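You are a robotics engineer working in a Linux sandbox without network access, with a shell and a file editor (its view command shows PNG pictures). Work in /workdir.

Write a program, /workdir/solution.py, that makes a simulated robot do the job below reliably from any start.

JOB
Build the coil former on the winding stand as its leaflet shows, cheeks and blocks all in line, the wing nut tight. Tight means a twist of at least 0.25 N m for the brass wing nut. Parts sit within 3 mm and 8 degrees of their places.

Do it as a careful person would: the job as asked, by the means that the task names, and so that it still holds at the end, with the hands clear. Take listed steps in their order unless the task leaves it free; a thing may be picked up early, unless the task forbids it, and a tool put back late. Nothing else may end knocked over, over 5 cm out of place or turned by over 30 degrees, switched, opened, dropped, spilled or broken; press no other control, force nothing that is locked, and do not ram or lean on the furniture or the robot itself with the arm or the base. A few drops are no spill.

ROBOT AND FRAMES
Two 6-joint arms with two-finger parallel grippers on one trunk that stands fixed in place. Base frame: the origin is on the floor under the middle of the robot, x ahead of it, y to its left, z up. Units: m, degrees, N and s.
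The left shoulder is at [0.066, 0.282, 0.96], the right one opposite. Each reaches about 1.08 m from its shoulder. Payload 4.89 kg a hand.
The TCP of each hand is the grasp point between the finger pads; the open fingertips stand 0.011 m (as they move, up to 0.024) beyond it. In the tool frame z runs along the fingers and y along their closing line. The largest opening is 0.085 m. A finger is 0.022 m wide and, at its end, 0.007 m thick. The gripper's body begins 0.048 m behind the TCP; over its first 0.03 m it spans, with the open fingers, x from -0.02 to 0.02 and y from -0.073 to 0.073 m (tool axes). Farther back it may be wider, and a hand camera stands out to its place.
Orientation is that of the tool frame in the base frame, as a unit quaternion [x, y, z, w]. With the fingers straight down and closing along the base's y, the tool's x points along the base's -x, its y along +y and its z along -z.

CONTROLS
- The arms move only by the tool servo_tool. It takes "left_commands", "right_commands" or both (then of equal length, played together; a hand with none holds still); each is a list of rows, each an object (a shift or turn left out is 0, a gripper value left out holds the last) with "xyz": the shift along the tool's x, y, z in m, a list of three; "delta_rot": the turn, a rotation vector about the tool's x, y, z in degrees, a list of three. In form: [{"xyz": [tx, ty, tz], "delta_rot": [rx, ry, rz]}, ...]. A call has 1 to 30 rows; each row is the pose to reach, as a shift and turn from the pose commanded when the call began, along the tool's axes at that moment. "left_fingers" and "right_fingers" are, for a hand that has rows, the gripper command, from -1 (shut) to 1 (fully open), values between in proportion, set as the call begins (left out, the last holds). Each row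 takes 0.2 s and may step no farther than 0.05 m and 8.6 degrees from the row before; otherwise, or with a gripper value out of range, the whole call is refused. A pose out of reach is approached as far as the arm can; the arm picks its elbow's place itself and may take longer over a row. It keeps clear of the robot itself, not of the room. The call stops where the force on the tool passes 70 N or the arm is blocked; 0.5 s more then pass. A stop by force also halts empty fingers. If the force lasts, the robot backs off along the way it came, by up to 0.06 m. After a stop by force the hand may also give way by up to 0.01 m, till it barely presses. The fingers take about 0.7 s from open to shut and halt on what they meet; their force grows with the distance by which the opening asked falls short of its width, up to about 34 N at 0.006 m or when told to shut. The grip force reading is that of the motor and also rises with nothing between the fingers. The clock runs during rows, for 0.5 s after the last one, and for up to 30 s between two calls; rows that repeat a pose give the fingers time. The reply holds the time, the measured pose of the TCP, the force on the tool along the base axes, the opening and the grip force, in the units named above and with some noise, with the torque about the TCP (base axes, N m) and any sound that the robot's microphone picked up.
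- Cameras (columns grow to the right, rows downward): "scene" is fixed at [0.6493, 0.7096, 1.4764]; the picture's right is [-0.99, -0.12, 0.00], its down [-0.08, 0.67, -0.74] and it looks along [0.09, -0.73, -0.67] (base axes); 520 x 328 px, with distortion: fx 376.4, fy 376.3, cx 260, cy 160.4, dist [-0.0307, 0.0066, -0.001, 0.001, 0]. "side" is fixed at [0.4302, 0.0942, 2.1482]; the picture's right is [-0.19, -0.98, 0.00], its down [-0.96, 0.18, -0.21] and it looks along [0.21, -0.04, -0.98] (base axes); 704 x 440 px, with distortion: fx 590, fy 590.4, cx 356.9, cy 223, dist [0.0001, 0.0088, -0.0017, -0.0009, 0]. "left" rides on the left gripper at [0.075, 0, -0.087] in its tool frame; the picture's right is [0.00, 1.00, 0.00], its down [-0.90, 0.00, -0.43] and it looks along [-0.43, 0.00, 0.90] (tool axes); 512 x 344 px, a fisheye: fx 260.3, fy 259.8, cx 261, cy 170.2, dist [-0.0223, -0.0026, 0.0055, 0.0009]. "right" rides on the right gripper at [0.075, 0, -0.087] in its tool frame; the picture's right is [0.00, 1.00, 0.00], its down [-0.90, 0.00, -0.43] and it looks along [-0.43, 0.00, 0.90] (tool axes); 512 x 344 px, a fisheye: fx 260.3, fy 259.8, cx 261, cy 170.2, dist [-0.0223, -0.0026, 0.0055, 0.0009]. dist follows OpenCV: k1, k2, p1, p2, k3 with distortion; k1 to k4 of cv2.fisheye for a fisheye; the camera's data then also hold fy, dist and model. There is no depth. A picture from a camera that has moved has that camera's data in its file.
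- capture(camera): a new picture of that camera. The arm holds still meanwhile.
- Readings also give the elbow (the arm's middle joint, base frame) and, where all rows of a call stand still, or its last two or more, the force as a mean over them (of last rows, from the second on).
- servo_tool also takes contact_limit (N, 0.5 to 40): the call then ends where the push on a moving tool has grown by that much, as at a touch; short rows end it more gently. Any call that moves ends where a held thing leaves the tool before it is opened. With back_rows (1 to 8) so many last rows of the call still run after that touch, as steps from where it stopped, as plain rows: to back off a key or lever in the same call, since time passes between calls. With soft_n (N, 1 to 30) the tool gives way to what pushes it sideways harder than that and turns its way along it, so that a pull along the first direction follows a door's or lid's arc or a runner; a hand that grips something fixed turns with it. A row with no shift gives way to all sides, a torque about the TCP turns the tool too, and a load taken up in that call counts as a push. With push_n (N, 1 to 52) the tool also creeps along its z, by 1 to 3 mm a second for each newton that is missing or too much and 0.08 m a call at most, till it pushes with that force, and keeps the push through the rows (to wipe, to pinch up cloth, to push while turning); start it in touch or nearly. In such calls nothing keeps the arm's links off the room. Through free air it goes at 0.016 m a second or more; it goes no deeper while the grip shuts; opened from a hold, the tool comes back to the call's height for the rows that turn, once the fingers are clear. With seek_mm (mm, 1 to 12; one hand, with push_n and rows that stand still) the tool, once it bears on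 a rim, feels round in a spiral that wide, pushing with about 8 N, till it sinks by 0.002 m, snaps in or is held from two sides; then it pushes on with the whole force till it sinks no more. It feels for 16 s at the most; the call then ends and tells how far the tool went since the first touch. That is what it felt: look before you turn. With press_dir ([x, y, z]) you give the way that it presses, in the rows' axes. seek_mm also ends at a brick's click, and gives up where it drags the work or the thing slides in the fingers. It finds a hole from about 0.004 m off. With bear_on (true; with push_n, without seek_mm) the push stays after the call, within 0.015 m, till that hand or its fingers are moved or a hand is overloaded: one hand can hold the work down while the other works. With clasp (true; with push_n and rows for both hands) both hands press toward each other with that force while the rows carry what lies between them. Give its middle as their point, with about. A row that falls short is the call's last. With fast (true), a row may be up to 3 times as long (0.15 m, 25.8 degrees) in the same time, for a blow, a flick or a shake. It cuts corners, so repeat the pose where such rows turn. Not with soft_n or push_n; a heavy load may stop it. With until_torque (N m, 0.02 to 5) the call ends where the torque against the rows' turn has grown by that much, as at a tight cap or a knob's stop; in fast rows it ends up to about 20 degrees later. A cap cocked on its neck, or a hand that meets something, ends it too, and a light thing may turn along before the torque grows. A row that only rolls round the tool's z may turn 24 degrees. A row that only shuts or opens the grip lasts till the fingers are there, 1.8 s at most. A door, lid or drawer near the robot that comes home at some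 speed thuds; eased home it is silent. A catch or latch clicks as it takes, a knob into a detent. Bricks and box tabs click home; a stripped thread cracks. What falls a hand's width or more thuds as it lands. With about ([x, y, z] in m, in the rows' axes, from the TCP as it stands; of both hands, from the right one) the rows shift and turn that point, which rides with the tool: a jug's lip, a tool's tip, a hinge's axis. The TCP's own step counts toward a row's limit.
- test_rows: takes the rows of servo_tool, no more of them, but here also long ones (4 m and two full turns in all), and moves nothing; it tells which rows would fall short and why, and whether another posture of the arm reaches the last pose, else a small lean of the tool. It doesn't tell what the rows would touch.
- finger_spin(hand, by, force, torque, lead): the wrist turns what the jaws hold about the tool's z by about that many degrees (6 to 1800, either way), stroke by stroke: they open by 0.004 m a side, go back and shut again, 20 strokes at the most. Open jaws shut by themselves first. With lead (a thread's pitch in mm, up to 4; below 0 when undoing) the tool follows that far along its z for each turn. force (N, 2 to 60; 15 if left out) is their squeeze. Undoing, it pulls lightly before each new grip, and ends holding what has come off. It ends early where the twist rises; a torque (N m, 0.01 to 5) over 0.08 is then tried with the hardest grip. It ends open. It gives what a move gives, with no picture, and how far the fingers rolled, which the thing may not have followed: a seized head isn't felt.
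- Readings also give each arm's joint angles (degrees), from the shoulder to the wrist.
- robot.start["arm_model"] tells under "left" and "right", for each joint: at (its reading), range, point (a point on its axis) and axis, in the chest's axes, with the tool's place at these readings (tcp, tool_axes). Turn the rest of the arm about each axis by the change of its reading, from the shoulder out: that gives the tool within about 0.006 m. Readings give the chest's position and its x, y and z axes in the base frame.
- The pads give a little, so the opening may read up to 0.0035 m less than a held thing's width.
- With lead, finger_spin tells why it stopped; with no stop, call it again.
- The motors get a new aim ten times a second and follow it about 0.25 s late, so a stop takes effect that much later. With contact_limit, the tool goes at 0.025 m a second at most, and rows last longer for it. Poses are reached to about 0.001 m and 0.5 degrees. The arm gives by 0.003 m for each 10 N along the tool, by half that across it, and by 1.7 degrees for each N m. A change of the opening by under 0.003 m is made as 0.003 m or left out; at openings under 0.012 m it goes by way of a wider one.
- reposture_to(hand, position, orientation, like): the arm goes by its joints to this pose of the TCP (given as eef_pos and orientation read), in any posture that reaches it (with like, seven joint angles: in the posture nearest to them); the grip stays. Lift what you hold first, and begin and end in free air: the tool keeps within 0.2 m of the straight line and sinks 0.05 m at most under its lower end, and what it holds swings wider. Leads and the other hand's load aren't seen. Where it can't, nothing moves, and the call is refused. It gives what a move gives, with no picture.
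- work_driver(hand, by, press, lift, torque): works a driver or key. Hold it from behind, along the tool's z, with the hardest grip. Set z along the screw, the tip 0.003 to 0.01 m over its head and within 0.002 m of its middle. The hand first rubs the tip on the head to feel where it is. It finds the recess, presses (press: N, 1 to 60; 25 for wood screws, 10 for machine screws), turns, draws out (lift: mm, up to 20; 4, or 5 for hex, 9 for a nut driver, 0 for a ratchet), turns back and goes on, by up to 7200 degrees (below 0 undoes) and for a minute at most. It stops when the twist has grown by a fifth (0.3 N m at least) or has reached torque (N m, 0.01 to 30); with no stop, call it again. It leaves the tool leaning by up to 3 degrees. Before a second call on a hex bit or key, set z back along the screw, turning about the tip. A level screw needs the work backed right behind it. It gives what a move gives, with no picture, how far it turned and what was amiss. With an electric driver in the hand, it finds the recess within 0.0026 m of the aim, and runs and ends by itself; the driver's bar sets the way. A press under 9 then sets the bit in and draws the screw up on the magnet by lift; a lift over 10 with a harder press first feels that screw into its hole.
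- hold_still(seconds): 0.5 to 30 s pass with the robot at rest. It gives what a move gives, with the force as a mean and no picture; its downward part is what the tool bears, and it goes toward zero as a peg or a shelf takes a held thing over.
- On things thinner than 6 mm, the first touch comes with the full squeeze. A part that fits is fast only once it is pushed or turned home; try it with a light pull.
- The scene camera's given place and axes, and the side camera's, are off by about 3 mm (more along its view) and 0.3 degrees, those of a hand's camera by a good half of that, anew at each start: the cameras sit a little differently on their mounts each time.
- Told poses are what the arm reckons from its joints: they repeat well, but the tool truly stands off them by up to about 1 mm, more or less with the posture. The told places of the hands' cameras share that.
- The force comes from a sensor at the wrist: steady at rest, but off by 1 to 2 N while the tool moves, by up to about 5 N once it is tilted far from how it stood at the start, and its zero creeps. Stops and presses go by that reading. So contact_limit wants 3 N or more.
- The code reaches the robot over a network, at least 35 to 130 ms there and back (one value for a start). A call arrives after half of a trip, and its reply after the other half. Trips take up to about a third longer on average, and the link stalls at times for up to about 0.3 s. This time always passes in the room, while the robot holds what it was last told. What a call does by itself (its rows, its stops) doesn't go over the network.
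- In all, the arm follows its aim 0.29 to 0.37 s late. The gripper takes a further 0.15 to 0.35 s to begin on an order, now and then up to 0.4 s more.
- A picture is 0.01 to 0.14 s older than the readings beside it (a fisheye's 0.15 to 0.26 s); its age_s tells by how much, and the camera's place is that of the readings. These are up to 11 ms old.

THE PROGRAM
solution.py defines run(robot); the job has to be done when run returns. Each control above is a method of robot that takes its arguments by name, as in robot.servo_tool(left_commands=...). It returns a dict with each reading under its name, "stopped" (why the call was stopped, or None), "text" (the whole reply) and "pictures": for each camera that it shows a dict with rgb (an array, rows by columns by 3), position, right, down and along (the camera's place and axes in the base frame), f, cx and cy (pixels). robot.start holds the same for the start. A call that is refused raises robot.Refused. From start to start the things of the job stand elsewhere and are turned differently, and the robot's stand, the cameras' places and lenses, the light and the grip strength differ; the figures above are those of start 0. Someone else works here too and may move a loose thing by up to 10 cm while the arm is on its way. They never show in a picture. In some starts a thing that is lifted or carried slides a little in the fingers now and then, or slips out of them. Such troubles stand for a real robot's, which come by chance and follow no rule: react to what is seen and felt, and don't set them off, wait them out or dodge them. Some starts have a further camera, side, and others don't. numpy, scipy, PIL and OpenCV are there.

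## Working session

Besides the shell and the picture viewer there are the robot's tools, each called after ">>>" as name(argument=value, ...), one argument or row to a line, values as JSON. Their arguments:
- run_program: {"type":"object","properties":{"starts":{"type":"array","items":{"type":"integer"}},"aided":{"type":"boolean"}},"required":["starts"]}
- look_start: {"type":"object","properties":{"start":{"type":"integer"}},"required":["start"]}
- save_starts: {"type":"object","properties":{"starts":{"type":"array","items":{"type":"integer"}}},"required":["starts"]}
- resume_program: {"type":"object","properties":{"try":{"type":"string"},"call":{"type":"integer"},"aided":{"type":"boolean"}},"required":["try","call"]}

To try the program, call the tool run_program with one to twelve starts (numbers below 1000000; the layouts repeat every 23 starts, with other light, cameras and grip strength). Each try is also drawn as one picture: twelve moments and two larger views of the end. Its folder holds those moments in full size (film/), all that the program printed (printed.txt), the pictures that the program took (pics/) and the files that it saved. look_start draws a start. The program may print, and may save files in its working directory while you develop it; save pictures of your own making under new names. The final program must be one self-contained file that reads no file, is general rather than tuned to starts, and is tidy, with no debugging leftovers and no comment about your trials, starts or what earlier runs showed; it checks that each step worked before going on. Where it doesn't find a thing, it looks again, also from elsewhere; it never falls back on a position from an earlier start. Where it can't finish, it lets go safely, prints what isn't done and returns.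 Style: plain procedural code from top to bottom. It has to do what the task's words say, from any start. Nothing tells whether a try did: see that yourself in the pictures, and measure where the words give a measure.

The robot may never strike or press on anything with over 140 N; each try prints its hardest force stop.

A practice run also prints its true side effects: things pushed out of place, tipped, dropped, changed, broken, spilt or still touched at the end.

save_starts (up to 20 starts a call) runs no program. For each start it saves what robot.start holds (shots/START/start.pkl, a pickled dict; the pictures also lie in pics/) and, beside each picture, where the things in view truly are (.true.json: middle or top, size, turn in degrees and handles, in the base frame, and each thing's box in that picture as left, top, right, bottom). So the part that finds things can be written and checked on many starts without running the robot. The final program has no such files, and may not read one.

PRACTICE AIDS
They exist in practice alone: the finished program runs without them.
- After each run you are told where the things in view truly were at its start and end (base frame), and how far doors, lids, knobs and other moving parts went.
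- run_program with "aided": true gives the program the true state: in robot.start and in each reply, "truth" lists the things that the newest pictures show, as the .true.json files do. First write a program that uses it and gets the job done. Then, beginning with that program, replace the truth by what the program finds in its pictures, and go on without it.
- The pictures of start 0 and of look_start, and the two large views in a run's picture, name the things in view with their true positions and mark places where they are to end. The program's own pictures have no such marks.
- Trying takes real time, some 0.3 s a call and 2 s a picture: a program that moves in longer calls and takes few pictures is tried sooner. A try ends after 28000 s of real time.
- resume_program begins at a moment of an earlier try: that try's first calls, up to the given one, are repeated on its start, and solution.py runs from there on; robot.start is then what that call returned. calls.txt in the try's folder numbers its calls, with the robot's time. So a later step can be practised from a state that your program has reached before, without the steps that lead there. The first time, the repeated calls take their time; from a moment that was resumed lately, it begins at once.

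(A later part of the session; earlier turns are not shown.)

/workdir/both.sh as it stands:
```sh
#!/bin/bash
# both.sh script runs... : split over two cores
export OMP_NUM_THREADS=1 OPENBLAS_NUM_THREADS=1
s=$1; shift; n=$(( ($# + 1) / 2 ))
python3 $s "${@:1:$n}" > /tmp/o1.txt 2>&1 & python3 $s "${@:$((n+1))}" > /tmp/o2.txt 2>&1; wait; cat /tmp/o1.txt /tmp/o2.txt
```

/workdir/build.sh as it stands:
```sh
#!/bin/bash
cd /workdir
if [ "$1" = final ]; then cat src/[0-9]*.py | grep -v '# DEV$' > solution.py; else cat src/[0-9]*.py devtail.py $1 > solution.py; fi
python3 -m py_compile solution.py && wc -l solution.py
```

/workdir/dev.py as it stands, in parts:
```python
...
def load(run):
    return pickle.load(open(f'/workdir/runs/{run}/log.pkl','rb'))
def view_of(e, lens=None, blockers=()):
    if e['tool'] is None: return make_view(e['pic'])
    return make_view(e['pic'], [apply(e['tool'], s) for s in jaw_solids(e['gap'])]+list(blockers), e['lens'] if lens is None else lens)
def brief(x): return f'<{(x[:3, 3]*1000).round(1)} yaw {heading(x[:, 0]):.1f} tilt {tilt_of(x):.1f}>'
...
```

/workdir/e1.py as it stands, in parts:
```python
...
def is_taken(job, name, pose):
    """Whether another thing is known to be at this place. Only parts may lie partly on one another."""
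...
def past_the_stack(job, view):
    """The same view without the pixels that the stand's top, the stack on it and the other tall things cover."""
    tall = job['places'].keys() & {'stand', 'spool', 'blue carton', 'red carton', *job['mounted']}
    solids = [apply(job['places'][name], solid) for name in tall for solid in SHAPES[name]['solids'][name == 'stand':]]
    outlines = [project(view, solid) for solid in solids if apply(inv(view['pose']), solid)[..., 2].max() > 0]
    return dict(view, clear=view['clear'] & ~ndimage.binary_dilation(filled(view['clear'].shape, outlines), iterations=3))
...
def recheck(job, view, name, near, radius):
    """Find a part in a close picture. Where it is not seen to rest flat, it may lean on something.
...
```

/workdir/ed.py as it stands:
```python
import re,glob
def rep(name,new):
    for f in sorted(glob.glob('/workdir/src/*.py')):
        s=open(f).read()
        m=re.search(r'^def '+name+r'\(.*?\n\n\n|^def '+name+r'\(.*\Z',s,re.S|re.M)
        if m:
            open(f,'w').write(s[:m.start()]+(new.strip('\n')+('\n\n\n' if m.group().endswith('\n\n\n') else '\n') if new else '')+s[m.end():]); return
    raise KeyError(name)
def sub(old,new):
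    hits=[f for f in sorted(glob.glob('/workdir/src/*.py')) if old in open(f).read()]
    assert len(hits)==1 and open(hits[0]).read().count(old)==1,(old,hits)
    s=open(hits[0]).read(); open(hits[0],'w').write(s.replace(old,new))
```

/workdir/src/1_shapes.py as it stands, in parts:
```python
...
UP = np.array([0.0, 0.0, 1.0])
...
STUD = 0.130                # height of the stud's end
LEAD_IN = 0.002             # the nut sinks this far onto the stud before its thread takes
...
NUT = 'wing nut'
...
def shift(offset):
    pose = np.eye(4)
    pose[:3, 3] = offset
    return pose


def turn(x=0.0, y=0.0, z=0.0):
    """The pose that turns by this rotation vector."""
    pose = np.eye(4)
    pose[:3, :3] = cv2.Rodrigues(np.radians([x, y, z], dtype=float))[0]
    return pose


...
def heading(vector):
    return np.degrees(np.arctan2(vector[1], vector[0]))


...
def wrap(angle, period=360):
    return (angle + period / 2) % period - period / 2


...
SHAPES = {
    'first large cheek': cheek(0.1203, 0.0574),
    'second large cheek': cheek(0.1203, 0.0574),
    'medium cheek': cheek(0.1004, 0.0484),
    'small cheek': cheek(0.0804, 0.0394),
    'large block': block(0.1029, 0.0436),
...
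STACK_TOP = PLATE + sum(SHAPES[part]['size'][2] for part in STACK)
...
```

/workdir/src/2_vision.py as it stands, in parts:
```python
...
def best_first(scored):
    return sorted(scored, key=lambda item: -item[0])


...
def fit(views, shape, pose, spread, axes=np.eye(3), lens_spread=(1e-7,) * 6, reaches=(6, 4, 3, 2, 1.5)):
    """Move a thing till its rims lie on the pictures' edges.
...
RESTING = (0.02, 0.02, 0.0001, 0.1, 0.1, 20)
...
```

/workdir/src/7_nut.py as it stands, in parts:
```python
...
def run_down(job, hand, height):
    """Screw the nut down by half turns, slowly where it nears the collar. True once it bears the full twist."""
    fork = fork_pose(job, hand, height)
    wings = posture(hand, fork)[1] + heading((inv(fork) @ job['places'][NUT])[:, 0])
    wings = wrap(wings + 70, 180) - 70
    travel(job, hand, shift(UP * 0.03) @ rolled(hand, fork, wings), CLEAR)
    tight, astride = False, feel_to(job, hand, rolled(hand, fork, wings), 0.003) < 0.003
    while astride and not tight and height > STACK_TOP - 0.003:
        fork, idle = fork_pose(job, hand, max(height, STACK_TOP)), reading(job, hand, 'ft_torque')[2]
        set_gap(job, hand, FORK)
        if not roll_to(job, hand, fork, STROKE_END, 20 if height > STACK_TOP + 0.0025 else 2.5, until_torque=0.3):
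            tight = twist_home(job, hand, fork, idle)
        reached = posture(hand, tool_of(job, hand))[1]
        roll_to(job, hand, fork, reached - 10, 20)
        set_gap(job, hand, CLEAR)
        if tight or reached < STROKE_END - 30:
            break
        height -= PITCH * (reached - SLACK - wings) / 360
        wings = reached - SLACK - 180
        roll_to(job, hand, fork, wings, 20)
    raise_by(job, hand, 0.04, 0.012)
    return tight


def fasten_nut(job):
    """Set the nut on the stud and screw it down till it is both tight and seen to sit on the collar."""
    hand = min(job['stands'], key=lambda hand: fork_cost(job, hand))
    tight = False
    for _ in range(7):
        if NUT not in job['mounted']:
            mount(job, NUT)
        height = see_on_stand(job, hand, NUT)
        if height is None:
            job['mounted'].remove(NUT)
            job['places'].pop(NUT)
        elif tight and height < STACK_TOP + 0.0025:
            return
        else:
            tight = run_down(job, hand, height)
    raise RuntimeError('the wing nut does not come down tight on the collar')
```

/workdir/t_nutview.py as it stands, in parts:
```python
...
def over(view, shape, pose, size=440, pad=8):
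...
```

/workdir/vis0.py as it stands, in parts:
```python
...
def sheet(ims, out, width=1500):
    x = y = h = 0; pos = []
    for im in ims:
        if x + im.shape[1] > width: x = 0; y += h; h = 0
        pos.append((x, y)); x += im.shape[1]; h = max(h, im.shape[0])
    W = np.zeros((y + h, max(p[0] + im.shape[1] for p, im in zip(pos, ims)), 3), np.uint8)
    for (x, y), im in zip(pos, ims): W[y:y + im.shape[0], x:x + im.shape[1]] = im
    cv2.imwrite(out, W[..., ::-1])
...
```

```bash
cd /workdir && ./both.sh t_recheck.py runs/018_* runs/016_* runs/015_* > /tmp/rc.txt; grep -E 'nut|assign|reloc|now False' /tmp/rc.txt | cut -c1-220; cat > t_on2.py <<'EOF'
exec(open('dev.py').read())
for run in sys.argv[1:]:
    run=os.path.basename(run); L=load(run); line=run
    O=[e for e in L if 'see_on_stand' in e['who'] and 'fasten_nut' in e['who']]
    for k in range(0,len(O),2):
        vs=[view_of(e) for e in O[k:k+2]]; e=O[k]; stand=e['stands'][e['camera']]
        fits = best_first([fit(vs, SHAPES[NUT], stand @ shift(UP * height) @ turn(z=angle),(0.001, 0.001, 0.003, 0.3, 0.3, 10))[:2] for height in np.linspace(STACK_TOP,STUD, 3) for angle in range(0, 180, 15)])
        sc,p=fits[0]; wrong=max([a for a,q in fits if abs(wrap(heading(q[:,0])-heading(p[:,0]),180))>20 or abs(q[2,3]-p[2,3])>.003])
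        line+=f" {sc:.2f}/{wrong:.2f}@{(inv(stand)@p)[:3,3]*1000} base {norm((vs[0]['pose']-vs[1]['pose'])[:3,3])*1000:.0f}"
    print(line)
EOF
./both.sh t_on2.py runs/018_*
```

```text
018_start2301 27 reloc was True now True err -   recheck medium block seen 0.96 of 0.7 colour 1.00 round 0.00 <[ 942.7 -163.9  730. ] yaw 174.7 tilt 0.0> 4
018_start2301 29 reloc was True now False err - ('medium block', [])
018_start2301 31 reloc was True now True err -   recheck medium block seen 1.00 of 0.7 colour 0.53 round 0.01 <[917.8  23.  730. ] yaw 90.9 tilt 0.0> 6
018_start2301 32 close was False now False err - ('medium block', [])
018_start2301 33 reloc was True now True err -   recheck medium block seen 0.77 of 0.7 colour 0.50 round 0.00 <[917.7  22.7 730. ] yaw 91.1 tilt 0.0> 29
018_start2301 34 close was True now False err - ('medium block', ['  recheck medium block seen 0.48 of 0.7 colour 0.99 round 0.32 <[797.2 115.5 762.8] yaw 158.7 tilt 84.4> 18'])
018_start2301 35 reloc was True now False err - ('medium block', ['  recheck medium block seen 0.57 of 0.7 colour 0.99 round 0.34 <[827.  109.5 747.4] yaw 160.1 tilt 90.0> 29'])
018_start2301 36 close was True now False err - ('medium block', [])
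018_start2301 37 reloc was True now False err - ('medium block', ['  recheck medium block seen 0.52 of 0.7 colour 0.80 round 0.29 <[657.3 292.9 744.8] yaw 69.9 tilt 93.0> 29'])
018_start2301 38 close was True now False err - ('medium block', [])
018_start2301 39 reloc was True now False err - ('medium block', [])
018_start2301 40 close was True now False err - ('medium block', [])
018_start2301 41 reloc was True now False err - ('medium block', [])
018_start2301 42 close was True now False err - ('medium block', [])
018_start2301 43 reloc was True now False err - ('medium block', [])
018_start2301 44 close was False now False err - ('medium block', [])
018_start2301 45 reloc was True now False err - ('medium block', [])
018_start2301 46 close was True now False err - ('medium block', [])
018_start2301 47 reloc was True now False err - ('medium block', [])
018_start2301 48 close was True now False err - ('medium block', ['  recheck medium block seen 0.51 of 0.7 colour 0.00 round 0.12 <[559.8  11.1 754.5] yaw 89.6 tilt 61.3> 6'])
018_start2301 49 reloc was True now False err - ('medium block', ['  recheck medium block seen 0.48 of 0.7 colour 0.30 round 0.11 <[568.2   8.3 754.9] yaw 90.5 tilt 69.4> 24'])
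018_start2301 50 close was True now False err - ('medium block', ['  recheck medium block seen 0.55 of 0.55 colour 0.00 round 0.10 <[559.2  10.7 756.6] yaw 89.0 tilt 60.0> 12'])
018_start2301 51 reloc was True now False err - ('medium block', [])
018_start2301 52 close was False now False err - ('medium block', ['  recheck medium block seen 0.53 of 0.7 colour 0.00 round 0.18 <[572.3 116.6 735. ] yaw 90.0 tilt 64.2> 6'])
018_start2301 53 reloc was True now False err - ('medium block', ['  recheck medium block seen 0.59 of 0.7 colour 0.85 round 0.27 <[629.8 242.5 756.3] yaw 74.7 tilt 70.4> 26'])
018_start2301 54 close was False now False err - ('medium block', ['  recheck medium block seen 0.53 of 0.7 colour 0.00 round 0.16 <[575.1 127.3 730.1] yaw 89.8 tilt 65.4> 6'])
018_start2301 55 reloc was True now False err - ('medium block', ['  recheck medium block seen 0.46 of 0.7 colour 0.19 round 0.10 <[575.7 126.2 740.1] yaw 88.1 tilt 70.9> 26'])
018_start2301 56 close was False now False err - ('medium block', ['  recheck medium block seen 0.51 of 0.7 colour 0.00 round 0.21 <[573.5 111.8 733.2] yaw 90.0 tilt 64.3> 6'])
018_start2301 57 reloc was True now False err - ('medium block', ['  recheck medium block seen 0.50 of 0.7 colour 0.88 round 0.28 <[631.4 245.  758.1] yaw 75.7 tilt 69.5> 26'])
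018_start2302 19 assign was True now True err -   recheck wing nut seen 0.83 of 0.62 colour 1.00 round 0.40 <[ 815.5 -276.3  745.8] yaw -76.9 tilt 118.0> 32
018_start2302 37 close was True now True err -   recheck wing nut seen 0.76 of 0.55 colour 0.99 round 0.45 <[ 814.8 -277.4  741.5] yaw -77.9 tilt 90.0> 24
018_start2304 19 assign was True now True err -   recheck wing nut seen 0.86 of 0.62 colour 0.99 round 0.41 <[ 634.7 -433.2  741.5] yaw 55.6 tilt 90.0> 28
018_start2304 20 assign was True now True err -   recheck medium block seen 0.99 of 0.7 colour 0.95 round 0.01 <[ 967.6 -276.1  730. ] yaw 92.6 tilt 0.0> 3
018_start2304 36 reloc was True now True err -   recheck collar seen 0.98 of 0.7 colour 0.98 round 0.12 <[946.7 -66.6 730. ] yaw 26.8 tilt 0.0> 3
018_start2304 39 reloc was True now True err -   recheck collar seen 0.99 of 0.7 colour 0.99 round 0.12 <[951.7 -28.  730. ] yaw 73.0 tilt 0.0> 3
018_start2304 42 close was True now True err -   recheck wing nut seen 0.78 of 0.55 colour 0.98 round 0.52 <[ 632.  -431.6  741.5] yaw 54.6 tilt 90.0> 24
018_start2305 19 assign was True now True err -   recheck wing nut seen 0.89 of 0.62 colour 1.00 round 0.45 <[ 848.3 -228.6  741.5] yaw -75.4 tilt 90.0> 10
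018_start2305 38 close was True now True err -   recheck wing nut seen 0.72 of 0.55 colour 0.96 round 0.42 <[ 846.1 -228.9  743.5] yaw -75.0 tilt 89.4> 24
018_start2307 19 assign was True now True err -   recheck collar seen 0.84 of 0.7 colour 1.00 round 0.13 <[ 971.6 -120.4  730. ] yaw 64.3 tilt 0.0> 24
018_start2307 20 assign was True now True err -   recheck wing nut seen 0.92 of 0.62 colour 1.00 round 0.43 <[ 753.6 -121.1  741.5] yaw -16.4 tilt 90.0> 5
018_start2307 21 assign was True now True err -   recheck small block seen 0.99 of 0.7 colour 0.94 round 0.04 <[1008.1 -319.2  730. ] yaw 114.7 tilt 0.0> 3
018_start2307 39 close was True now True err -   recheck wing nut seen 0.65 of 0.55 colour 0.97 round 0.49 <[ 753.8 -120.7  741.5] yaw -16.4 tilt 90.0> 24
018_start2308 35 reloc was True now True err -   recheck collar seen 0.94 of 0.7 colour 0.96 round 0.15 <[1023.2 -316.6  730. ] yaw 28.8 tilt 0.0> 3
018_start2308 38 close was True now True err -   recheck wing nut seen 0.78 of 0.55 colour 0.98 round 0.44 <[ 661.6 -116.   741.5] yaw -49.8 tilt 90.0> 24
018_start2309 19 assign was True now True err -   recheck wing nut seen 0.85 of 0.62 colour 0.98 round 0.46 <[ 782.1 -237.6  741.5] yaw -54.4 tilt 90.0> 33
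018_start2309 20 assign was True now True err -   recheck small block seen 0.94 of 0.7 colour 1.00 round 0.10 <[ 671.9 -330.1  730. ] yaw 97.4 tilt 0.0> 6
018_start2309 21 assign was True now True err -   recheck medium block seen 0.97 of 0.7 colour 0.99 round 0.01 <[930.   -5.5 730. ] yaw 142.6 tilt 0.0> 4
018_start2309 38 close was True now True err -   recheck wing nut seen 0.79 of 0.55 colour 0.95 round 0.48 <[ 783.1 -235.8  741.5] yaw -54.4 tilt 90.0> 24
018_start2310 19 assign was True now True err -   recheck wing nut seen 0.93 of 0.62 colour 1.00 round 0.37 <[ 896.7 -159.2  741.5] yaw -174.5 tilt 90.0> 5
018_start2310 20 assign was True now True err -   recheck small block seen 0.96 of 0.7 colour 1.00 round 0.00 <[725.9 -77.8 730. ] yaw 169.5 tilt 0.0> 4
018_start2310 38 close was True now True err -   recheck wing nut seen 0.77 of 0.55 colour 1.00 round 0.52 <[ 896.1 -161.6  741.5] yaw -173.5 tilt 90.0> 24
018_start2311 19 assign was True now False err - ('wing nut', [])
018_start2311 22 close was False now False err - ('large block', [])
018_start2311 23 reloc was True now True err -   recheck large block seen 1.00 of 0.7 colour 1.00 round 0.02 <[787.5 -75.8 730. ] yaw 87.5 tilt 0.0> 3
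018_start2311 39 close was True now True err -   recheck wing nut seen 0.89 of 0.55 colour 0.97 round 0.46 <[1038.2 -215.6  741.5] yaw -114.7 tilt 90.0> 4
018_start2312 19 assign was True now True err -   recheck wing nut seen 0.95 of 0.62 colour 1.00 round 0.38 <[ 806.9 -381.4  741.5] yaw 171.6 tilt 90.0> 8
018_start2312 38 close was True now True err -   recheck wing nut seen 0.79 of 0.55 colour 0.98 round 0.47 <[ 805.8 -380.8  741.5] yaw 170.7 tilt 90.0> 24
018_start2313 19 assign was True now True err -   recheck small block seen 0.95 of 0.7 colour 1.00 round 0.00 <[ 776.4 -213.8  730. ] yaw 141.7 tilt 0.0> 4
018_start2313 38 close was True now True err -   recheck wing nut seen 0.67 of 0.55 colour 0.96 round 0.47 <[ 886.6 -199.1  741.5] yaw -33.2 tilt 90.0> 24
018_start2314 19 assign was True now True err -   recheck wing nut seen 0.93 of 0.62 colour 1.00 round 0.44 <[ 819.7 -160.3  741.5] yaw -6.0 tilt 90.0> 8
018_start2314 20 assign was True now False err - ('small block', ['  recheck small block seen 0.45 of 0.7 colour 0.74 round 0.01 <[588.4  67.5 744. ] yaw 90.7 tilt 75.8> 29'])
018_start2314 21 assign was True now True err -   recheck collar seen 0.84 of 0.7 colour 0.99 round 0.12 <[ 932.5 -162.3  744.1] yaw 93.2 tilt 124.2> 12
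018_start2314 32 close was True now False err - ('small block', [])
018_start2314 33 reloc was True now False err - ('small block', ['  recheck small block seen 0.48 of 0.7 colour 0.44 round 0.01 <[584.6  66.1 746.3] yaw 90.8 tilt 80.1> 29'])
018_start2314 34 close was True now False err - ('small block', [])
018_start2314 35 reloc was True now False err - ('small block', [])
018_start2314 36 close was True now False err - ('small block', ['  recheck small block seen 0.53 of 0.55 colour 0.00 round 0.04 <[568.9  63.7 741.3] yaw 90.1 tilt 65.0> 12'])
018_start2314 37 reloc was True now False err - ('small block', [])
018_start2314 38 close was True now False err - ('small block', [])
018_start2314 39 reloc was True now False err - ('small block', ['  recheck small block seen 0.58 of 0.7 colour 0.38 round 0.06 <[576.3  64.8 743.6] yaw 92.8 tilt 69.6> 28'])
018_start2314 40 close was False now False err - ('small block', ['  recheck small block seen 0.53 of 0.7 colour 0.00 round 0.03 <[572.8  66.2 736.1] yaw 91.3 tilt 62.4> 12'])
018_start2314 41 reloc was True now False err - ('small block', ['  recheck small block seen 0.58 of 0.7 colour 0.38 round 0.07 <[576.1  64.8 743.3] yaw 91.4 tilt 70.0> 28'])
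018_start2314 42 close was False now False err - ('small block', ['  recheck small block seen 0.66 of 0.7 colour 0.00 round 0.05 <[575.   59.  730.9] yaw 91.4 tilt 65.3> 12'])
018_start2314 43 reloc was True now False err - ('small block', ['  recheck small block seen 0.62 of 0.7 colour 0.39 round 0.07 <[576.4  63.5 743.3] yaw 91.5 tilt 70.0> 28'])
018_start2314 44 close was False now False err - ('small block', ['  recheck small block seen 0.54 of 0.7 colour 0.00 round 0.03 <[573.7  64.9 735.2] yaw 91.9 tilt 62.8> 12'])
018_start2314 45 reloc was True now False err - ('small block', ['  recheck small block seen 0.67 of 0.7 colour 0.38 round 0.06 <[576.4  63.5 743.3] yaw 91.9 tilt 70.0> 28'])
018_start2314 46 close was False now False err - ('small block', ['  recheck small block seen 0.59 of 0.7 colour 0.00 round 0.04 <[574.5  69.6 732.5] yaw 91.4 tilt 66.7> 12'])
018_start2314 47 reloc was True now False err - ('small block', ['  recheck small block seen 0.57 of 0.7 colour 0.38 round 0.06 <[576.3  62.7 743.3] yaw 91.9 tilt 70.0> 28'])
018_start2314 48 close was False now False err - ('small block', ['  recheck small block seen 0.57 of 0.7 colour 0.00 round 0.06 <[573.9  56.  732.5] yaw 91.4 tilt 65.8> 12'])
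018_start2314 49 reloc was True now False err - ('small block', ['  recheck small block seen 0.55 of 0.7 colour 0.23 round 0.11 <[576.2  54.  743.3] yaw 91.2 tilt 70.0> 28'])
018_start2314 50 close was True now False err - ('small block', [])
018_start2314 51 reloc was True now False err - ('small block', [])
018_start2314 52 close was True now False err - ('small block', [])
018_start2314 53 reloc was True now False err - ('small block', [])
018_start2314 54 close was True now False err - ('small block', [])
018_start2314 55 reloc was True now False err - ('small block', ['  recheck small block seen 0.53 of 0.7 colour 0.49 round 0.02 <[ 587.  -338.7  729.3] yaw 90.5 tilt 80.0> 28'])
018_start2314 56 close was True now False err - ('small block', [])
018_start2314 57 reloc was True now False err - ('small block', [])
018_start2314 58 close was False now False err - ('small block', ['  recheck small block seen 0.55 of 0.7 colour 0.00 round 0.09 <[ 555.8 -436.3  760.3] yaw 89.4 tilt 58.4> 6'])
018_start2314 59 reloc was True now False err - ('small block', [])
018_start2314 60 close was True now False err - ('small block', [])
018_start2314 61 reloc was True now False err - ('small block', [])
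018_start2314 62 close was False now False err - ('small block', [])
018_start2314 63 reloc was True now False err - ('small block', [])
016_start1 20 reloc was True now True err 2   recheck first large cheek seen 0.89 of 0.7 colour 1.00 round 0.16 <[735.5 154.1 737. ] yaw 11.2 tilt 0.0> 24
016_start1 24 reloc was True now True err 1   recheck large block seen 0.96 of 0.7 colour 1.00 round 0.00 <[ 835.6 -115.3  730. ] yaw 72.1 tilt 0.0> 3
016_start1 28 reloc was True now True err 1   recheck second large cheek seen 0.91 of 0.7 colour 1.00 round 0.00 <[887.1 251.3 748. ] yaw 157.3 tilt 0.0> 4
016_start1 32 reloc was True now True err 1   recheck medium block seen 0.98 of 0.7 colour 0.93 round 0.02 <[920.7 -85.5 730. ] yaw 89.8 tilt 0.0> 3
016_start1 36 reloc was True now True err 3   recheck medium cheek seen 0.88 of 0.7 colour 1.00 round 0.00 <[775.  369.3 737.4] yaw 136.9 tilt 7.3> 24
016_start1 42 reloc was True now True err -   recheck small block seen 0.96 of 0.7 colour 1.00 round 0.00 <[729.    2.6 730. ] yaw 74.4 tilt 0.0> 3
016_start1 48 reloc was True now True err 4   recheck small cheek seen 0.72 of 0.7 colour 0.99 round 0.00 <[896.4 130.9 740.1] yaw 88.7 tilt 9.2> 24
016_start1 54 close was False now False err - ('collar', [])
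016_start1 55 reloc was True now True err 0   recheck collar seen 0.97 of 0.7 colour 1.00 round 0.00 <[ 672.3 -271.   730. ] yaw 9.6 tilt 0.0> 3
016_start1 57 reloc was True now True err 0   recheck collar seen 0.98 of 0.7 colour 1.00 round 0.00 <[ 776.9 -126.   730. ] yaw 23.3 tilt 0.0> 3
016_start1 60 close was True now True err 1   recheck wing nut seen 0.85 of 0.55 colour 0.99 round 0.51 <[ 880.6 -314.   741.5] yaw 47.6 tilt 90.0> 24
016_start1 61 reloc was True now True err 0   recheck wing nut seen 0.81 of 0.62 colour 1.00 round 0.54 <[ 900.9 -334.2  745.8] yaw 37.2 tilt 118.0> 24
016_start1 62 close was True now True err 0   recheck wing nut seen 0.65 of 0.55 colour 1.00 round 0.41 <[ 900.4 -334.5  745.8] yaw 38.0 tilt 118.0> 24
016_start1 63 close was True now True err 2   recheck wing nut seen 0.78 of 0.55 colour 0.99 round 0.42 <[ 763.3 -153.6  743.1] yaw -71.0 tilt 90.2> 24
016_start2 19 assign was True now True err 1   recheck wing nut seen 0.87 of 0.62 colour 0.99 round 0.46 <[ 813.5 -277.9  741.5] yaw -76.2 tilt 90.0> 32
016_start2 20 assign was True now True err 1   recheck small block seen 0.95 of 0.7 colour 1.00 round 0.01 <[ 883.3 -227.6  730. ] yaw 132.8 tilt 0.0> 3
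016_start2 22 reloc was True now True err 2   recheck first large cheek seen 0.89 of 0.7 colour 1.00 round 0.06 <[806.9 162.8 737. ] yaw 58.2 tilt 0.0> 24
016_start2 26 reloc was True now True err 2   recheck large block seen 0.75 of 0.7 colour 0.50 round 0.00 <[ 958.1 -167.8  730. ] yaw 143.2 tilt 0.0> 18
016_start2 31 reloc was True now True err -   recheck second large cheek seen 0.93 of 0.7 colour 1.00 round 0.00 <[920.1 273.1 748. ] yaw 164.2 tilt 0.0> 4
016_start2 35 reloc was True now True err 1   recheck medium block seen 0.97 of 0.7 colour 1.00 round 0.00 <[ 860.9 -413.9  730.1] yaw 14.1 tilt 0.0> 4
016_start2 37 reloc was True now False err - ('medium block', ['  recheck medium block seen 0.71 of 0.7 colour 0.98 round 0.15 <[ 857.3 -391.   738.9] yaw 0.2 tilt 77.5> 18'])
016_start2 39 reloc was True now True err 1   recheck medium block seen 0.98 of 0.7 colour 1.00 round 0.06 <[ 882.6 -401.5  747.3] yaw 2.3 tilt 89.9> 5
016_start2 41 reloc was True now True err 1   recheck medium block seen 0.98 of 0.7 colour 1.00 round 0.06 <[ 847.3 -383.8  747.3] yaw 2.0 tilt 89.9> 5
016_start2 43 reloc was True now True err 1   recheck medium block seen 0.98 of 0.7 colour 1.00 round 0.06 <[ 874.1 -408.   747.3] yaw 2.4 tilt 89.9> 5
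016_start2 45 reloc was True now True err 0   recheck medium block seen 0.88 of 0.7 colour 0.98 round 0.06 <[ 850.6 -386.6  747.3] yaw 2.0 tilt 90.0> 24
016_start2 47 reloc was True now True err 1   recheck medium block seen 0.98 of 0.7 colour 1.00 round 0.06 <[ 882.6 -404.1  747.3] yaw 2.2 tilt 90.0> 6
016_start2 49 reloc was True now True err 1   recheck medium block seen 0.98 of 0.7 colour 1.00 round 0.06 <[ 848.  -387.6  747.3] yaw 2.2 tilt 89.9> 5
016_start2 51 reloc was True now True err 1   recheck medium block seen 0.90 of 0.7 colour 1.00 round 0.06 <[ 881.4 -404.1  747.3] yaw 2.4 tilt 90.0> 26
016_start2 53 reloc was True now True err 1   recheck medium block seen 0.94 of 0.7 colour 1.00 round 0.06 <[ 846.2 -387.2  747.3] yaw 2.2 tilt 89.9> 5
016_start2 55 reloc was True now True err 1   recheck medium block seen 0.96 of 0.7 colour 1.00 round 0.06 <[ 880.4 -404.5  747.3] yaw 2.2 tilt 89.9> 5
016_start2 57 reloc was True now True err 1   recheck medium block seen 0.90 of 0.7 colour 1.00 round 0.06 <[ 844.5 -386.8  747.3] yaw 1.9 tilt 89.8> 4
016_start2 59 reloc was True now True err 1   recheck medium block seen 0.97 of 0.7 colour 1.00 round 0.06 <[ 878.2 -404.5  747.3] yaw 1.9 tilt 89.8> 5
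016_start2 61 reloc was True now True err 1   recheck medium block seen 0.98 of 0.7 colour 1.00 round 0.06 <[ 843.3 -386.9  747.3] yaw 2.1 tilt 90.0> 5
016_start2 63 reloc was True now True err 1   recheck medium block seen 0.98 of 0.7 colour 1.00 round 0.06 <[ 875.3 -403.   747.3] yaw 2.3 tilt 90.0> 5
016_start2 65 reloc was True now True err 1   recheck medium block seen 0.98 of 0.7 colour 1.00 round 0.06 <[ 911.3 -401.7  747.3] yaw 2.1 tilt 89.9> 4
016_start5 19 assign was True now True err 1   recheck wing nut seen 0.89 of 0.62 colour 1.00 round 0.47 <[ 847.8 -228.1  741.5] yaw -74.4 tilt 90.0> 10
016_start5 23 reloc was True now True err 2   recheck first large cheek seen 0.81 of 0.7 colour 1.00 round 0.06 <[842.9 133.4 747.2] yaw 83.2 tilt 11.4> 25
016_start5 28 reloc was False now False err - ('large block', [])
016_start5 29 reloc was False now False err - ('large block', [])
016_start5 33 assign was True now True err -   recheck wing nut seen 0.90 of 0.62 colour 1.00 round 0.47 <[ 847.9 -228.   741.5] yaw -74.3 tilt 90.0> 7
016_start7 19 assign was True now True err 2   recheck large block seen 0.98 of 0.7 colour 1.00 round 0.00 <[ 718.6 -312.2  730. ] yaw 172.0 tilt 0.0> 4
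016_start7 21 reloc was True now True err 1   recheck first large cheek seen 0.96 of 0.7 colour 1.00 round 0.00 <[841.1 351.6 748. ] yaw 16.9 tilt 0.0> 4
016_start7 25 reloc was True now True err 2   recheck first large cheek seen 0.88 of 0.7 colour 1.00 round 0.22 <[854.  168.2 737. ] yaw 70.8 tilt 0.0> 24
016_start7 29 reloc was True now True err 3   recheck large block seen 0.99 of 0.7 colour 1.00 round 0.00 <[ 720.  -313.4  730. ] yaw 171.1 tilt 0.0> 4
016_start7 33 reloc was True now True err 1   recheck second large cheek seen 0.92 of 0.7 colour 1.00 round 0.00 <[776.7 141.9 735.8] yaw 56.0 tilt 6.5> 25
016_start7 39 reloc was True now False err - ('medium block', [])
016_start7 43 reloc was True now True err 1   recheck medium cheek seen 0.94 of 0.7 colour 1.00 round 0.00 <[774.1 166.6 737. ] yaw 64.6 tilt 0.0> 5
016_start7 48 reloc was True now True err 2   recheck small block seen 1.00 of 0.7 colour 0.98 round 0.07 <[1013.2 -319.9  730. ] yaw 136.0 tilt 0.0> 3
016_start7 55 reloc was True now True err 1   recheck small cheek seen 0.96 of 0.7 colour 0.73 round 0.10 <[936.6  66.1 730. ] yaw 81.5 tilt 0.0> 4
016_start8 20 reloc was True now True err 2   recheck first large cheek seen 0.85 of 0.7 colour 1.00 round 0.00 <[738.3  45.3 740.1] yaw 30.2 tilt 16.0> 24
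016_start8 22 reloc was True now True err 1   recheck first large cheek seen 0.88 of 0.7 colour 1.00 round 0.00 <[661.6  24.2 740.1] yaw 25.7 tilt 16.0> 24
016_start8 24 reloc was True now True err 1   recheck first large cheek seen 0.90 of 0.7 colour 1.00 round 0.00 <[635.1  10.6 736.5] yaw 22.9 tilt 5.1> 24
016_start8 26 reloc was True now True err 2   recheck first large cheek seen 0.99 of 0.7 colour 1.00 round 0.00 <[618.4  46.9 736.4] yaw 20.1 tilt 5.1> 4
016_start8 30 reloc was True now True err 4   recheck large block seen 0.86 of 0.7 colour 1.00 round 0.00 <[ 774.2 -307.3  733.1] yaw 143.9 tilt 2.8> 18
016_start8 34 reloc was True now True err 1   recheck second large cheek seen 0.97 of 0.7 colour 1.00 round 0.00 <[847.3 226.8 748. ] yaw 10.8 tilt 0.0> 4
016_start8 38 reloc was True now True err 1   recheck medium block seen 0.96 of 0.7 colour 0.88 round 0.00 <[695.5 -39.6 730. ] yaw 3.4 tilt 0.0> 5
016_start8 42 reloc was True now True err 1   recheck medium cheek seen 0.98 of 0.7 colour 1.00 round 0.00 <[684.1 179.6 748. ] yaw 11.3 tilt 0.0> 4
016_start8 47 reloc was True now False err - ('small block', [])
016_start8 51 reloc was True now True err 1   recheck small cheek seen 0.87 of 0.7 colour 1.00 round 0.00 <[873.   73.4 737. ] yaw 24.1 tilt 0.0> 24
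016_start8 53 reloc was True now True err 1   recheck small cheek seen 0.95 of 0.7 colour 1.00 round 0.00 <[815.7  53.5 737. ] yaw 28.3 tilt 0.0> 4
016_start8 57 reloc was True now True err 1   recheck collar seen 0.87 of 0.7 colour 0.99 round 0.17 <[ 987.6 -268.2  730. ] yaw 60.6 tilt 0.0> 18
016_start9 22 reloc was True now True err 2   recheck first large cheek seen 0.82 of 0.7 colour 0.83 round 0.00 <[948.5  44.  737. ] yaw 124.7 tilt 0.0> 24
016_start9 28 close was False now False err - ('large block', [])
016_start9 29 reloc was True now True err 1   recheck large block seen 0.98 of 0.7 colour 0.97 round 0.00 <[ 964.4 -239.4  730. ] yaw 108.4 tilt 0.0> 3
016_start9 31 reloc was True now True err 2   recheck large block seen 0.95 of 0.7 colour 1.00 round 0.00 <[ 952.4 -159.8  730. ] yaw 61.1 tilt 0.0> 3
016_start9 35 reloc was True now True err 1   recheck second large cheek seen 0.98 of 0.7 colour 1.00 round 0.00 <[785.7   8.3 730. ] yaw 25.4 tilt 0.0> 4
016_start9 39 reloc was True now True err 1   recheck medium block seen 0.84 of 0.7 colour 0.60 round 0.16 <[853.    2.9 747.3] yaw 148.4 tilt 90.0> 24
016_start9 41 reloc was True now True err 0   recheck medium block seen 0.88 of 0.7 colour 0.68 round 0.18 <[889.3  11.3 747.3] yaw 148.5 tilt 90.0> 28
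016_start9 43 reloc was True now True err 1   recheck medium block seen 0.90 of 0.7 colour 0.55 round 0.11 <[926.2   0.2 747.3] yaw 148.4 tilt 89.9> 5
016_start9 45 reloc was True now True err 1   recheck medium block seen 0.92 of 0.7 colour 0.67 round 0.18 <[887.5  12.4 747.3] yaw 148.7 tilt 90.0> 8
016_start9 47 reloc was True now True err 1   recheck medium block seen 0.93 of 0.7 colour 0.67 round 0.10 <[924.7   1.  747.3] yaw 148.5 tilt 89.9> 7
016_start9 49 reloc was True now True err 1   recheck medium block seen 0.89 of 0.7 colour 0.67 round 0.18 <[885.9  12.7 747.3] yaw 148.7 tilt 90.0> 8
016_start9 51 reloc was True now True err 1   recheck medium block seen 0.94 of 0.7 colour 0.66 round 0.10 <[921.1   2.2 747.3] yaw 148.5 tilt 89.9> 6
016_start9 53 reloc was True now True err 1   recheck medium block seen 0.92 of 0.7 colour 0.72 round 0.12 <[842.    3.8 747.3] yaw 148.6 tilt 90.0> 6
016_start9 55 reloc was True now True err 2   recheck medium block seen 0.89 of 0.7 colour 0.75 round 0.16 <[873.9  11.5 747.4] yaw 151.1 tilt 90.0> 29
016_start9 57 reloc was True now True err 1   recheck medium block seen 0.95 of 0.7 colour 0.67 round 0.10 <[909.2  -0.2 747.4] yaw 148.3 tilt 90.0> 7
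016_start9 59 reloc was True now True err 1   recheck medium block seen 0.90 of 0.7 colour 0.69 round 0.14 <[943.4   7.1 747.4] yaw 148.8 tilt 90.0> 6
016_start9 61 reloc was True now True err 0   recheck medium block seen 0.89 of 0.7 colour 0.67 round 0.17 <[864.7   8.8 747.3] yaw 148.7 tilt 90.0> 6
016_start9 63 reloc was True now True err 1   recheck medium block seen 0.89 of 0.7 colour 0.67 round 0.15 <[903.2   7.8 747.3] yaw 148.8 tilt 90.0> 7
016_start9 65 reloc was True now True err 1   recheck medium block seen 0.91 of 0.7 colour 0.68 round 0.15 <[940.1   7.3 747.4] yaw 148.7 tilt 90.0> 6
016_start9 67 reloc was True now True err 0   recheck medium block seen 0.94 of 0.7 colour 0.73 round 0.16 <[859.6   9.6 747.3] yaw 148.7 tilt 90.0> 8
016_start9 69 reloc was True now True err 1   recheck medium block seen 0.86 of 0.7 colour 0.68 round 0.15 <[896.2   7.7 747.3] yaw 148.7 tilt 89.9> 27
015_start15 19 assign was True now True err 2   recheck medium block seen 0.92 of 0.7 colour 1.00 round 0.01 <[ 728.7 -257.8  730. ] yaw 67.3 tilt 0.0> 7
015_start15 20 assign was True now True err 2   recheck wing nut seen 0.82 of 0.62 colour 1.00 round 0.50 <[ 839.7 -257.5  743.6] yaw -48.5 tilt 100.0> 28
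015_start15 21 assign was True now True err 1   recheck small block seen 0.97 of 0.7 colour 1.00 round 0.00 <[716.3   5.2 730. ] yaw 50.7 tilt 0.0> 4
015_start15 28 reloc was True now True err 1   recheck second large cheek seen 0.94 of 0.7 colour 1.00 round 0.00 <[960.4 265.6 748. ] yaw 161.4 tilt 0.0> 7
015_start15 41 close was True now True err 2   recheck wing nut seen 0.77 of 0.55 colour 0.97 round 0.49 <[ 839.9 -257.2  741.5] yaw -48.9 tilt 90.0> 24
015_start17 28 reloc was True now True err 1   recheck medium block seen 0.99 of 0.7 colour 1.00 round 0.00 <[ 931.6 -314.5  729.9] yaw 101.8 tilt 0.1> 3
015_start17 32 reloc was True now True err 1   recheck medium cheek seen 0.86 of 0.7 colour 1.00 round 0.00 <[805.8 174.  737. ] yaw 1.6 tilt 0.0> 24
015_start17 43 close was True now True err 1   recheck wing nut seen 0.69 of 0.55 colour 0.97 round 0.48 <[ 718.3 -144.4  741.5] yaw 34.8 tilt 90.0> 24
015_start20 19 assign was True now True err 1   recheck medium cheek seen 0.90 of 0.7 colour 1.00 round 0.00 <[334.9 -14.  748. ] yaw 76.3 tilt 0.0> 5
015_start20 20 assign was True now True err 2   recheck small block seen 0.92 of 0.7 colour 1.00 round 0.00 <[734.4 -67.9 730. ] yaw 29.2 tilt 0.0> 9
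015_start20 38 close was True now True err 2   recheck wing nut seen 0.81 of 0.55 colour 1.00 round 0.35 <[918.2  27.1 741.5] yaw 135.6 tilt 90.0> 24
015_start20 39 close was True now True err 2   recheck wing nut seen 0.71 of 0.55 colour 1.00 round 0.48 <[669.1 -55.4 745.8] yaw -62.1 tilt 118.0> 24
015_start3 19 assign was True now True err 1   recheck medium block seen 0.97 of 0.7 colour 1.00 round 0.00 <[943.1 136.9 730. ] yaw 9.0 tilt 0.0> 4
015_start3 20 assign was True now True err 1   recheck wing nut seen 0.80 of 0.62 colour 0.99 round 0.45 <[834.  250.  741.5] yaw -80.8 tilt 90.0> 32
015_start3 21 assign was True now True err 1   recheck second large cheek seen 0.90 of 0.7 colour 1.00 round 0.00 <[357.2 100.9 748. ] yaw 92.8 tilt 0.0> 18
015_start3 29 reloc was True now True err 1   recheck medium block seen 0.96 of 0.7 colour 1.00 round 0.00 <[943.  137.2 730.1] yaw 9.1 tilt 0.1> 4
015_start3 31 reloc was True now True err 1   recheck medium block seen 0.96 of 0.7 colour 1.00 round 0.00 <[943.1 137.2 730.1] yaw 9.3 tilt 0.1> 4
015_start3 33 reloc was True now True err 1   recheck medium block seen 0.95 of 0.7 colour 1.00 round 0.00 <[943.2 137.2 730.2] yaw 9.0 tilt 0.2> 3
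015_start3 35 reloc was True now True err 1   recheck medium block seen 0.96 of 0.7 colour 1.00 round 0.00 <[865.8 146.2 730. ] yaw 10.3 tilt 0.0> 4
015_start3 37 reloc was True now True err 1   recheck medium block seen 0.92 of 0.7 colour 1.00 round 0.00 <[867.3 145.  730. ] yaw 11.8 tilt 0.0> 4
015_start3 48 close was True now True err 3   recheck wing nut seen 0.83 of 0.55 colour 0.99 round 0.48 <[836.1 250.9 741.5] yaw -80.8 tilt 90.0> 24
015_start3 49 reloc was True now True err 1   recheck wing nut seen 0.82 of 0.62 colour 0.99 round 0.44 <[825.9 176.6 742.6] yaw -79.9 tilt 93.2> 24
015_start3 50 close was True now True err 1   recheck wing nut seen 0.71 of 0.55 colour 1.00 round 0.51 <[826.3 176.2 742.2] yaw -78.3 tilt 93.1> 24
015_start4 19 assign was True now True err 2   recheck wing nut seen 0.90 of 0.62 colour 0.93 round 0.34 <[ 632.6 -429.6  741.5] yaw 54.8 tilt 90.0> 7
015_start4 35 reloc was True now True err 6   recheck collar seen 0.79 of 0.7 colour 1.00 round 0.09 <[943.7 -12.3 734.9] yaw 71.7 tilt 3.1> 24
015_start4 38 close was True now True err 1   recheck wing nut seen 0.75 of 0.55 colour 1.00 round 0.38 <[ 632.6 -430.8  741.5] yaw 55.3 tilt 90.0> 24
015_start4 46 assign was True now False err - ('wing nut', ['  recheck wing nut seen 0.52 of 0.62 colour 0.83 round 0.48 <[1032.   -51.7  739.1] yaw 86.9 tilt 143.8> 6'])
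015_start6 19 assign was True now True err 1   recheck wing nut seen 0.83 of 0.62 colour 1.00 round 0.44 <[ 649.3 -247.6  741.5] yaw 39.1 tilt 90.0> 31
015_start6 26 close was False now False err - ('medium block', [])
015_start6 27 reloc was True now True err 1   recheck medium block seen 1.00 of 0.7 colour 1.00 round 0.00 <[689.3  -8.3 730. ] yaw 90.1 tilt 0.0> 7
015_start6 39 close was True now True err 1   recheck wing nut seen 0.69 of 0.55 colour 0.97 round 0.56 <[ 649.4 -247.5  741.5] yaw 38.8 tilt 90.0> 24
018_start2301
018_start2302 0.61/0.59@[  0.45  -0.03 127.78] base 80 0.72/0.63@[  0.33   0.21 119.39] base 78
018_start2304 0.75/0.59@[  0.07   0.48 127.4 ] base 53 0.90/0.71@[  0.07   0.47 120.2 ] base 54
018_start2305 0.75/0.63@[  0.25   0.37 128.29] base 71
018_start2307 0.84/0.69@[  0.08   0.99 127.72] base 67 0.82/0.70@[  0.07   0.56 118.92] base 66
018_start2308 0.81/0.68@[ -0.07   0.32 127.08] base 78 0.90/0.67@[ -0.32   0.53 118.7 ] base 77
018_start2309 0.82/0.62@[  0.04   0.25 129.2 ] base 53 0.85/0.66@[ -0.16   0.41 120.96] base 52
018_start2310 0.85/0.70@[ -0.29   0.5  127.5 ] base 66 0.84/0.71@[  0.05   0.82 120.1 ] base 65
018_start2311 0.76/0.64@[ -0.04  -0.05 127.89] base 63 0.79/0.60@[  0.06  -0.07 119.19] base 63
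018_start2312 0.84/0.65@[  0.3    0.34 128.87] base 74 0.76/0.65@[  0.25   0.48 119.41] base 73
018_start2313 0.89/0.73@[  0.66   1.35 127.64] base 65 0.79/0.65@[  0.75   1.42 118.69] base 66
018_start2314
```

```bash
cd /workdir && python3 - <<'EOF'
from ed import *
sub("elif tight and height < STACK_TOP + 0.0025:","elif tight and height < STACK_TOP + 0.004:")
sub("20 if height > STACK_TOP + 0.0025 else 2.5","20 if height > STACK_TOP + 0.003 else 2.5")
sub("tight = run_down(job, hand, height)","tight = run_down(job, hand, min(height, STUD - LEAD_IN))")
EOF
cat > t.py <<'EOF'
exec(open('t_nutview.py').read().split("if __name__")[0])
L=load('018_start2311'); e=L[19]; v=view_of(e)
true=shift([1.0382,-.2156,0])@turn(z=-114.7)@SHAPES[NUT]['rests'][0]; true[:3,3]=[1.0382,-.2156,.7415]
job={'places':dict(e['places']),'mounted':[]}; say=print
print({k:brief(p) for k,p in job['places'].items() if k in('leaflet','spool')})
print(is_taken(job,NUT,true), fit([v],SHAPES[NUT],true,RESTING)[0]); v2=past_the_stack(job,v); print(fit([v2],SHAPES[NUT],true,RESTING)[0])
print(recheck(job,v,NUT,true,.03))
im=e['pic']['rgb'].copy(); im[~v2['clear']]//=2
sheet([cv2.resize(im,None,fx=2,fy=2)]+over(v,SHAPES[NUT],fit([v],SHAPES[NUT],true,RESTING)[1],380),'v/a.png',1800)
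EOF
python3 t.py
```

```text
{'leaflet': '<[1034.   125.8  730. ] yaw -94.6 tilt 0.1>', 'spool': '<[1153.4 -233.1  730. ] yaw -0.3 tilt 0.0>'}
False 0.7006851645607242
0.7006851645607242
  recheck wing nut seen 0.70 of 0.62 colour 1.00 round 0.51 <[1040.9 -216.9  741.5] yaw -114.6 tilt 90.0> 24
True
```

View /workdir/v/a.png

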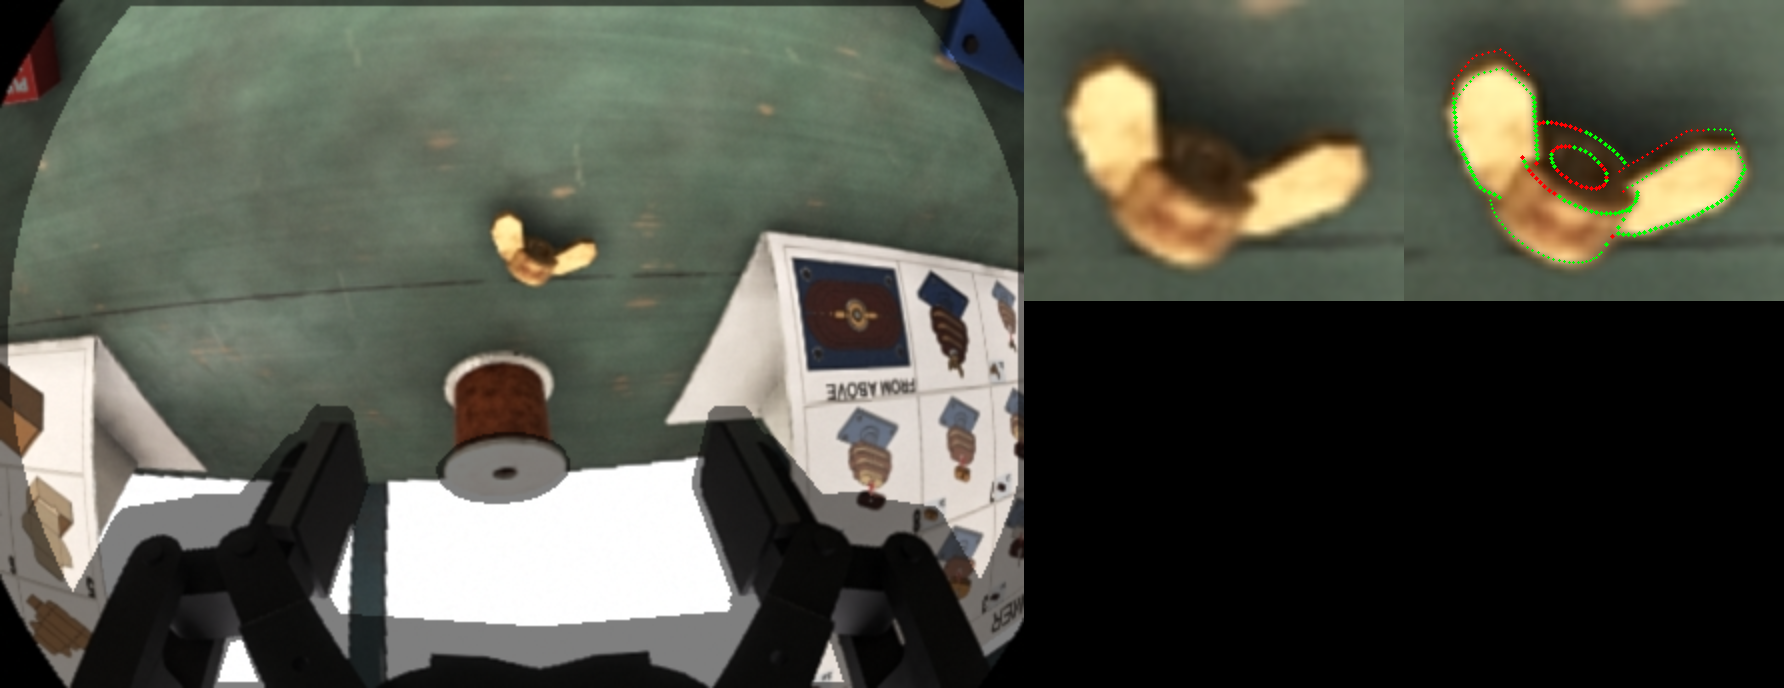

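```bash
cd /workdir && python3 - <<'EOF'
import json,glob,collections
C=collections.defaultdict(dict)
for f in glob.glob('/workdir/shots/*/pics/*.true.json'):
    s=int(f.split('/')[3]); d=json.load(open(f)); d=d if isinstance(d,list) else d.get('things',d)
    for t in d: C[t['name']][s%23]=(t.get('centre') or t.get('top'),t.get('size'))
for n,v in C.items():
    print(n,len(v),[v[k] for k in (11,3,15) if k in v] if 'former' not in n or 'leaf' in n else '')
EOF
```

```text
large former cheek 23 
large former block 23 
medium former block 23 
medium former cheek 23 
small former block 23 
small former cheek 23 
steel clamp collar 23 [([0.789, -0.254, 0.735], [0.028, 0.028, 0.01]), ([0.836, -0.082, 0.735], [0.028, 0.028, 0.01]), ([0.802, -0.007, 0.735], [0.028, 0.028, 0.01])]
brass wing nut 23 [([1.025, -0.21, 0.742], [0.054, 0.023, 0.028]), ([0.82, 0.247, 0.742], [0.054, 0.023, 0.028]), ([0.828, -0.267, 0.742], [0.054, 0.023, 0.028])]
coil former leaflet 2 [([0.532, 0.33, 0.863], [0.42, 0.193, 0.265])]
ribbed parts board 13 [([0.419, 0.026, 0.739], [0.2, 0.28, 0.018]), ([0.866, 0.236, 0.739], [0.2, 0.28, 0.018])]
white wire spool 1 [([0.93, 0.4, 0.763], [0.072, 0.072, 0.066])]
blue bearing carton 2 [([0.73, -0.42, 0.738], [0.044, 0.044, 0.017])]
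```

View /workdir/start0/pics/000_side.png

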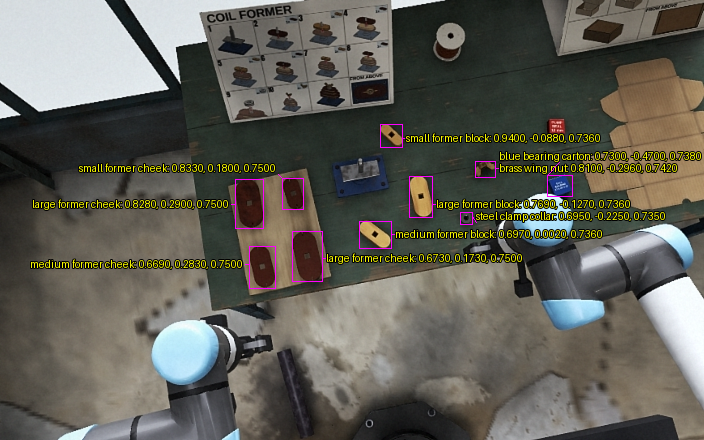

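```bash
cd /workdir && cp -r src src_v3 && ./build.sh
```

```text
1480 solution.py
```

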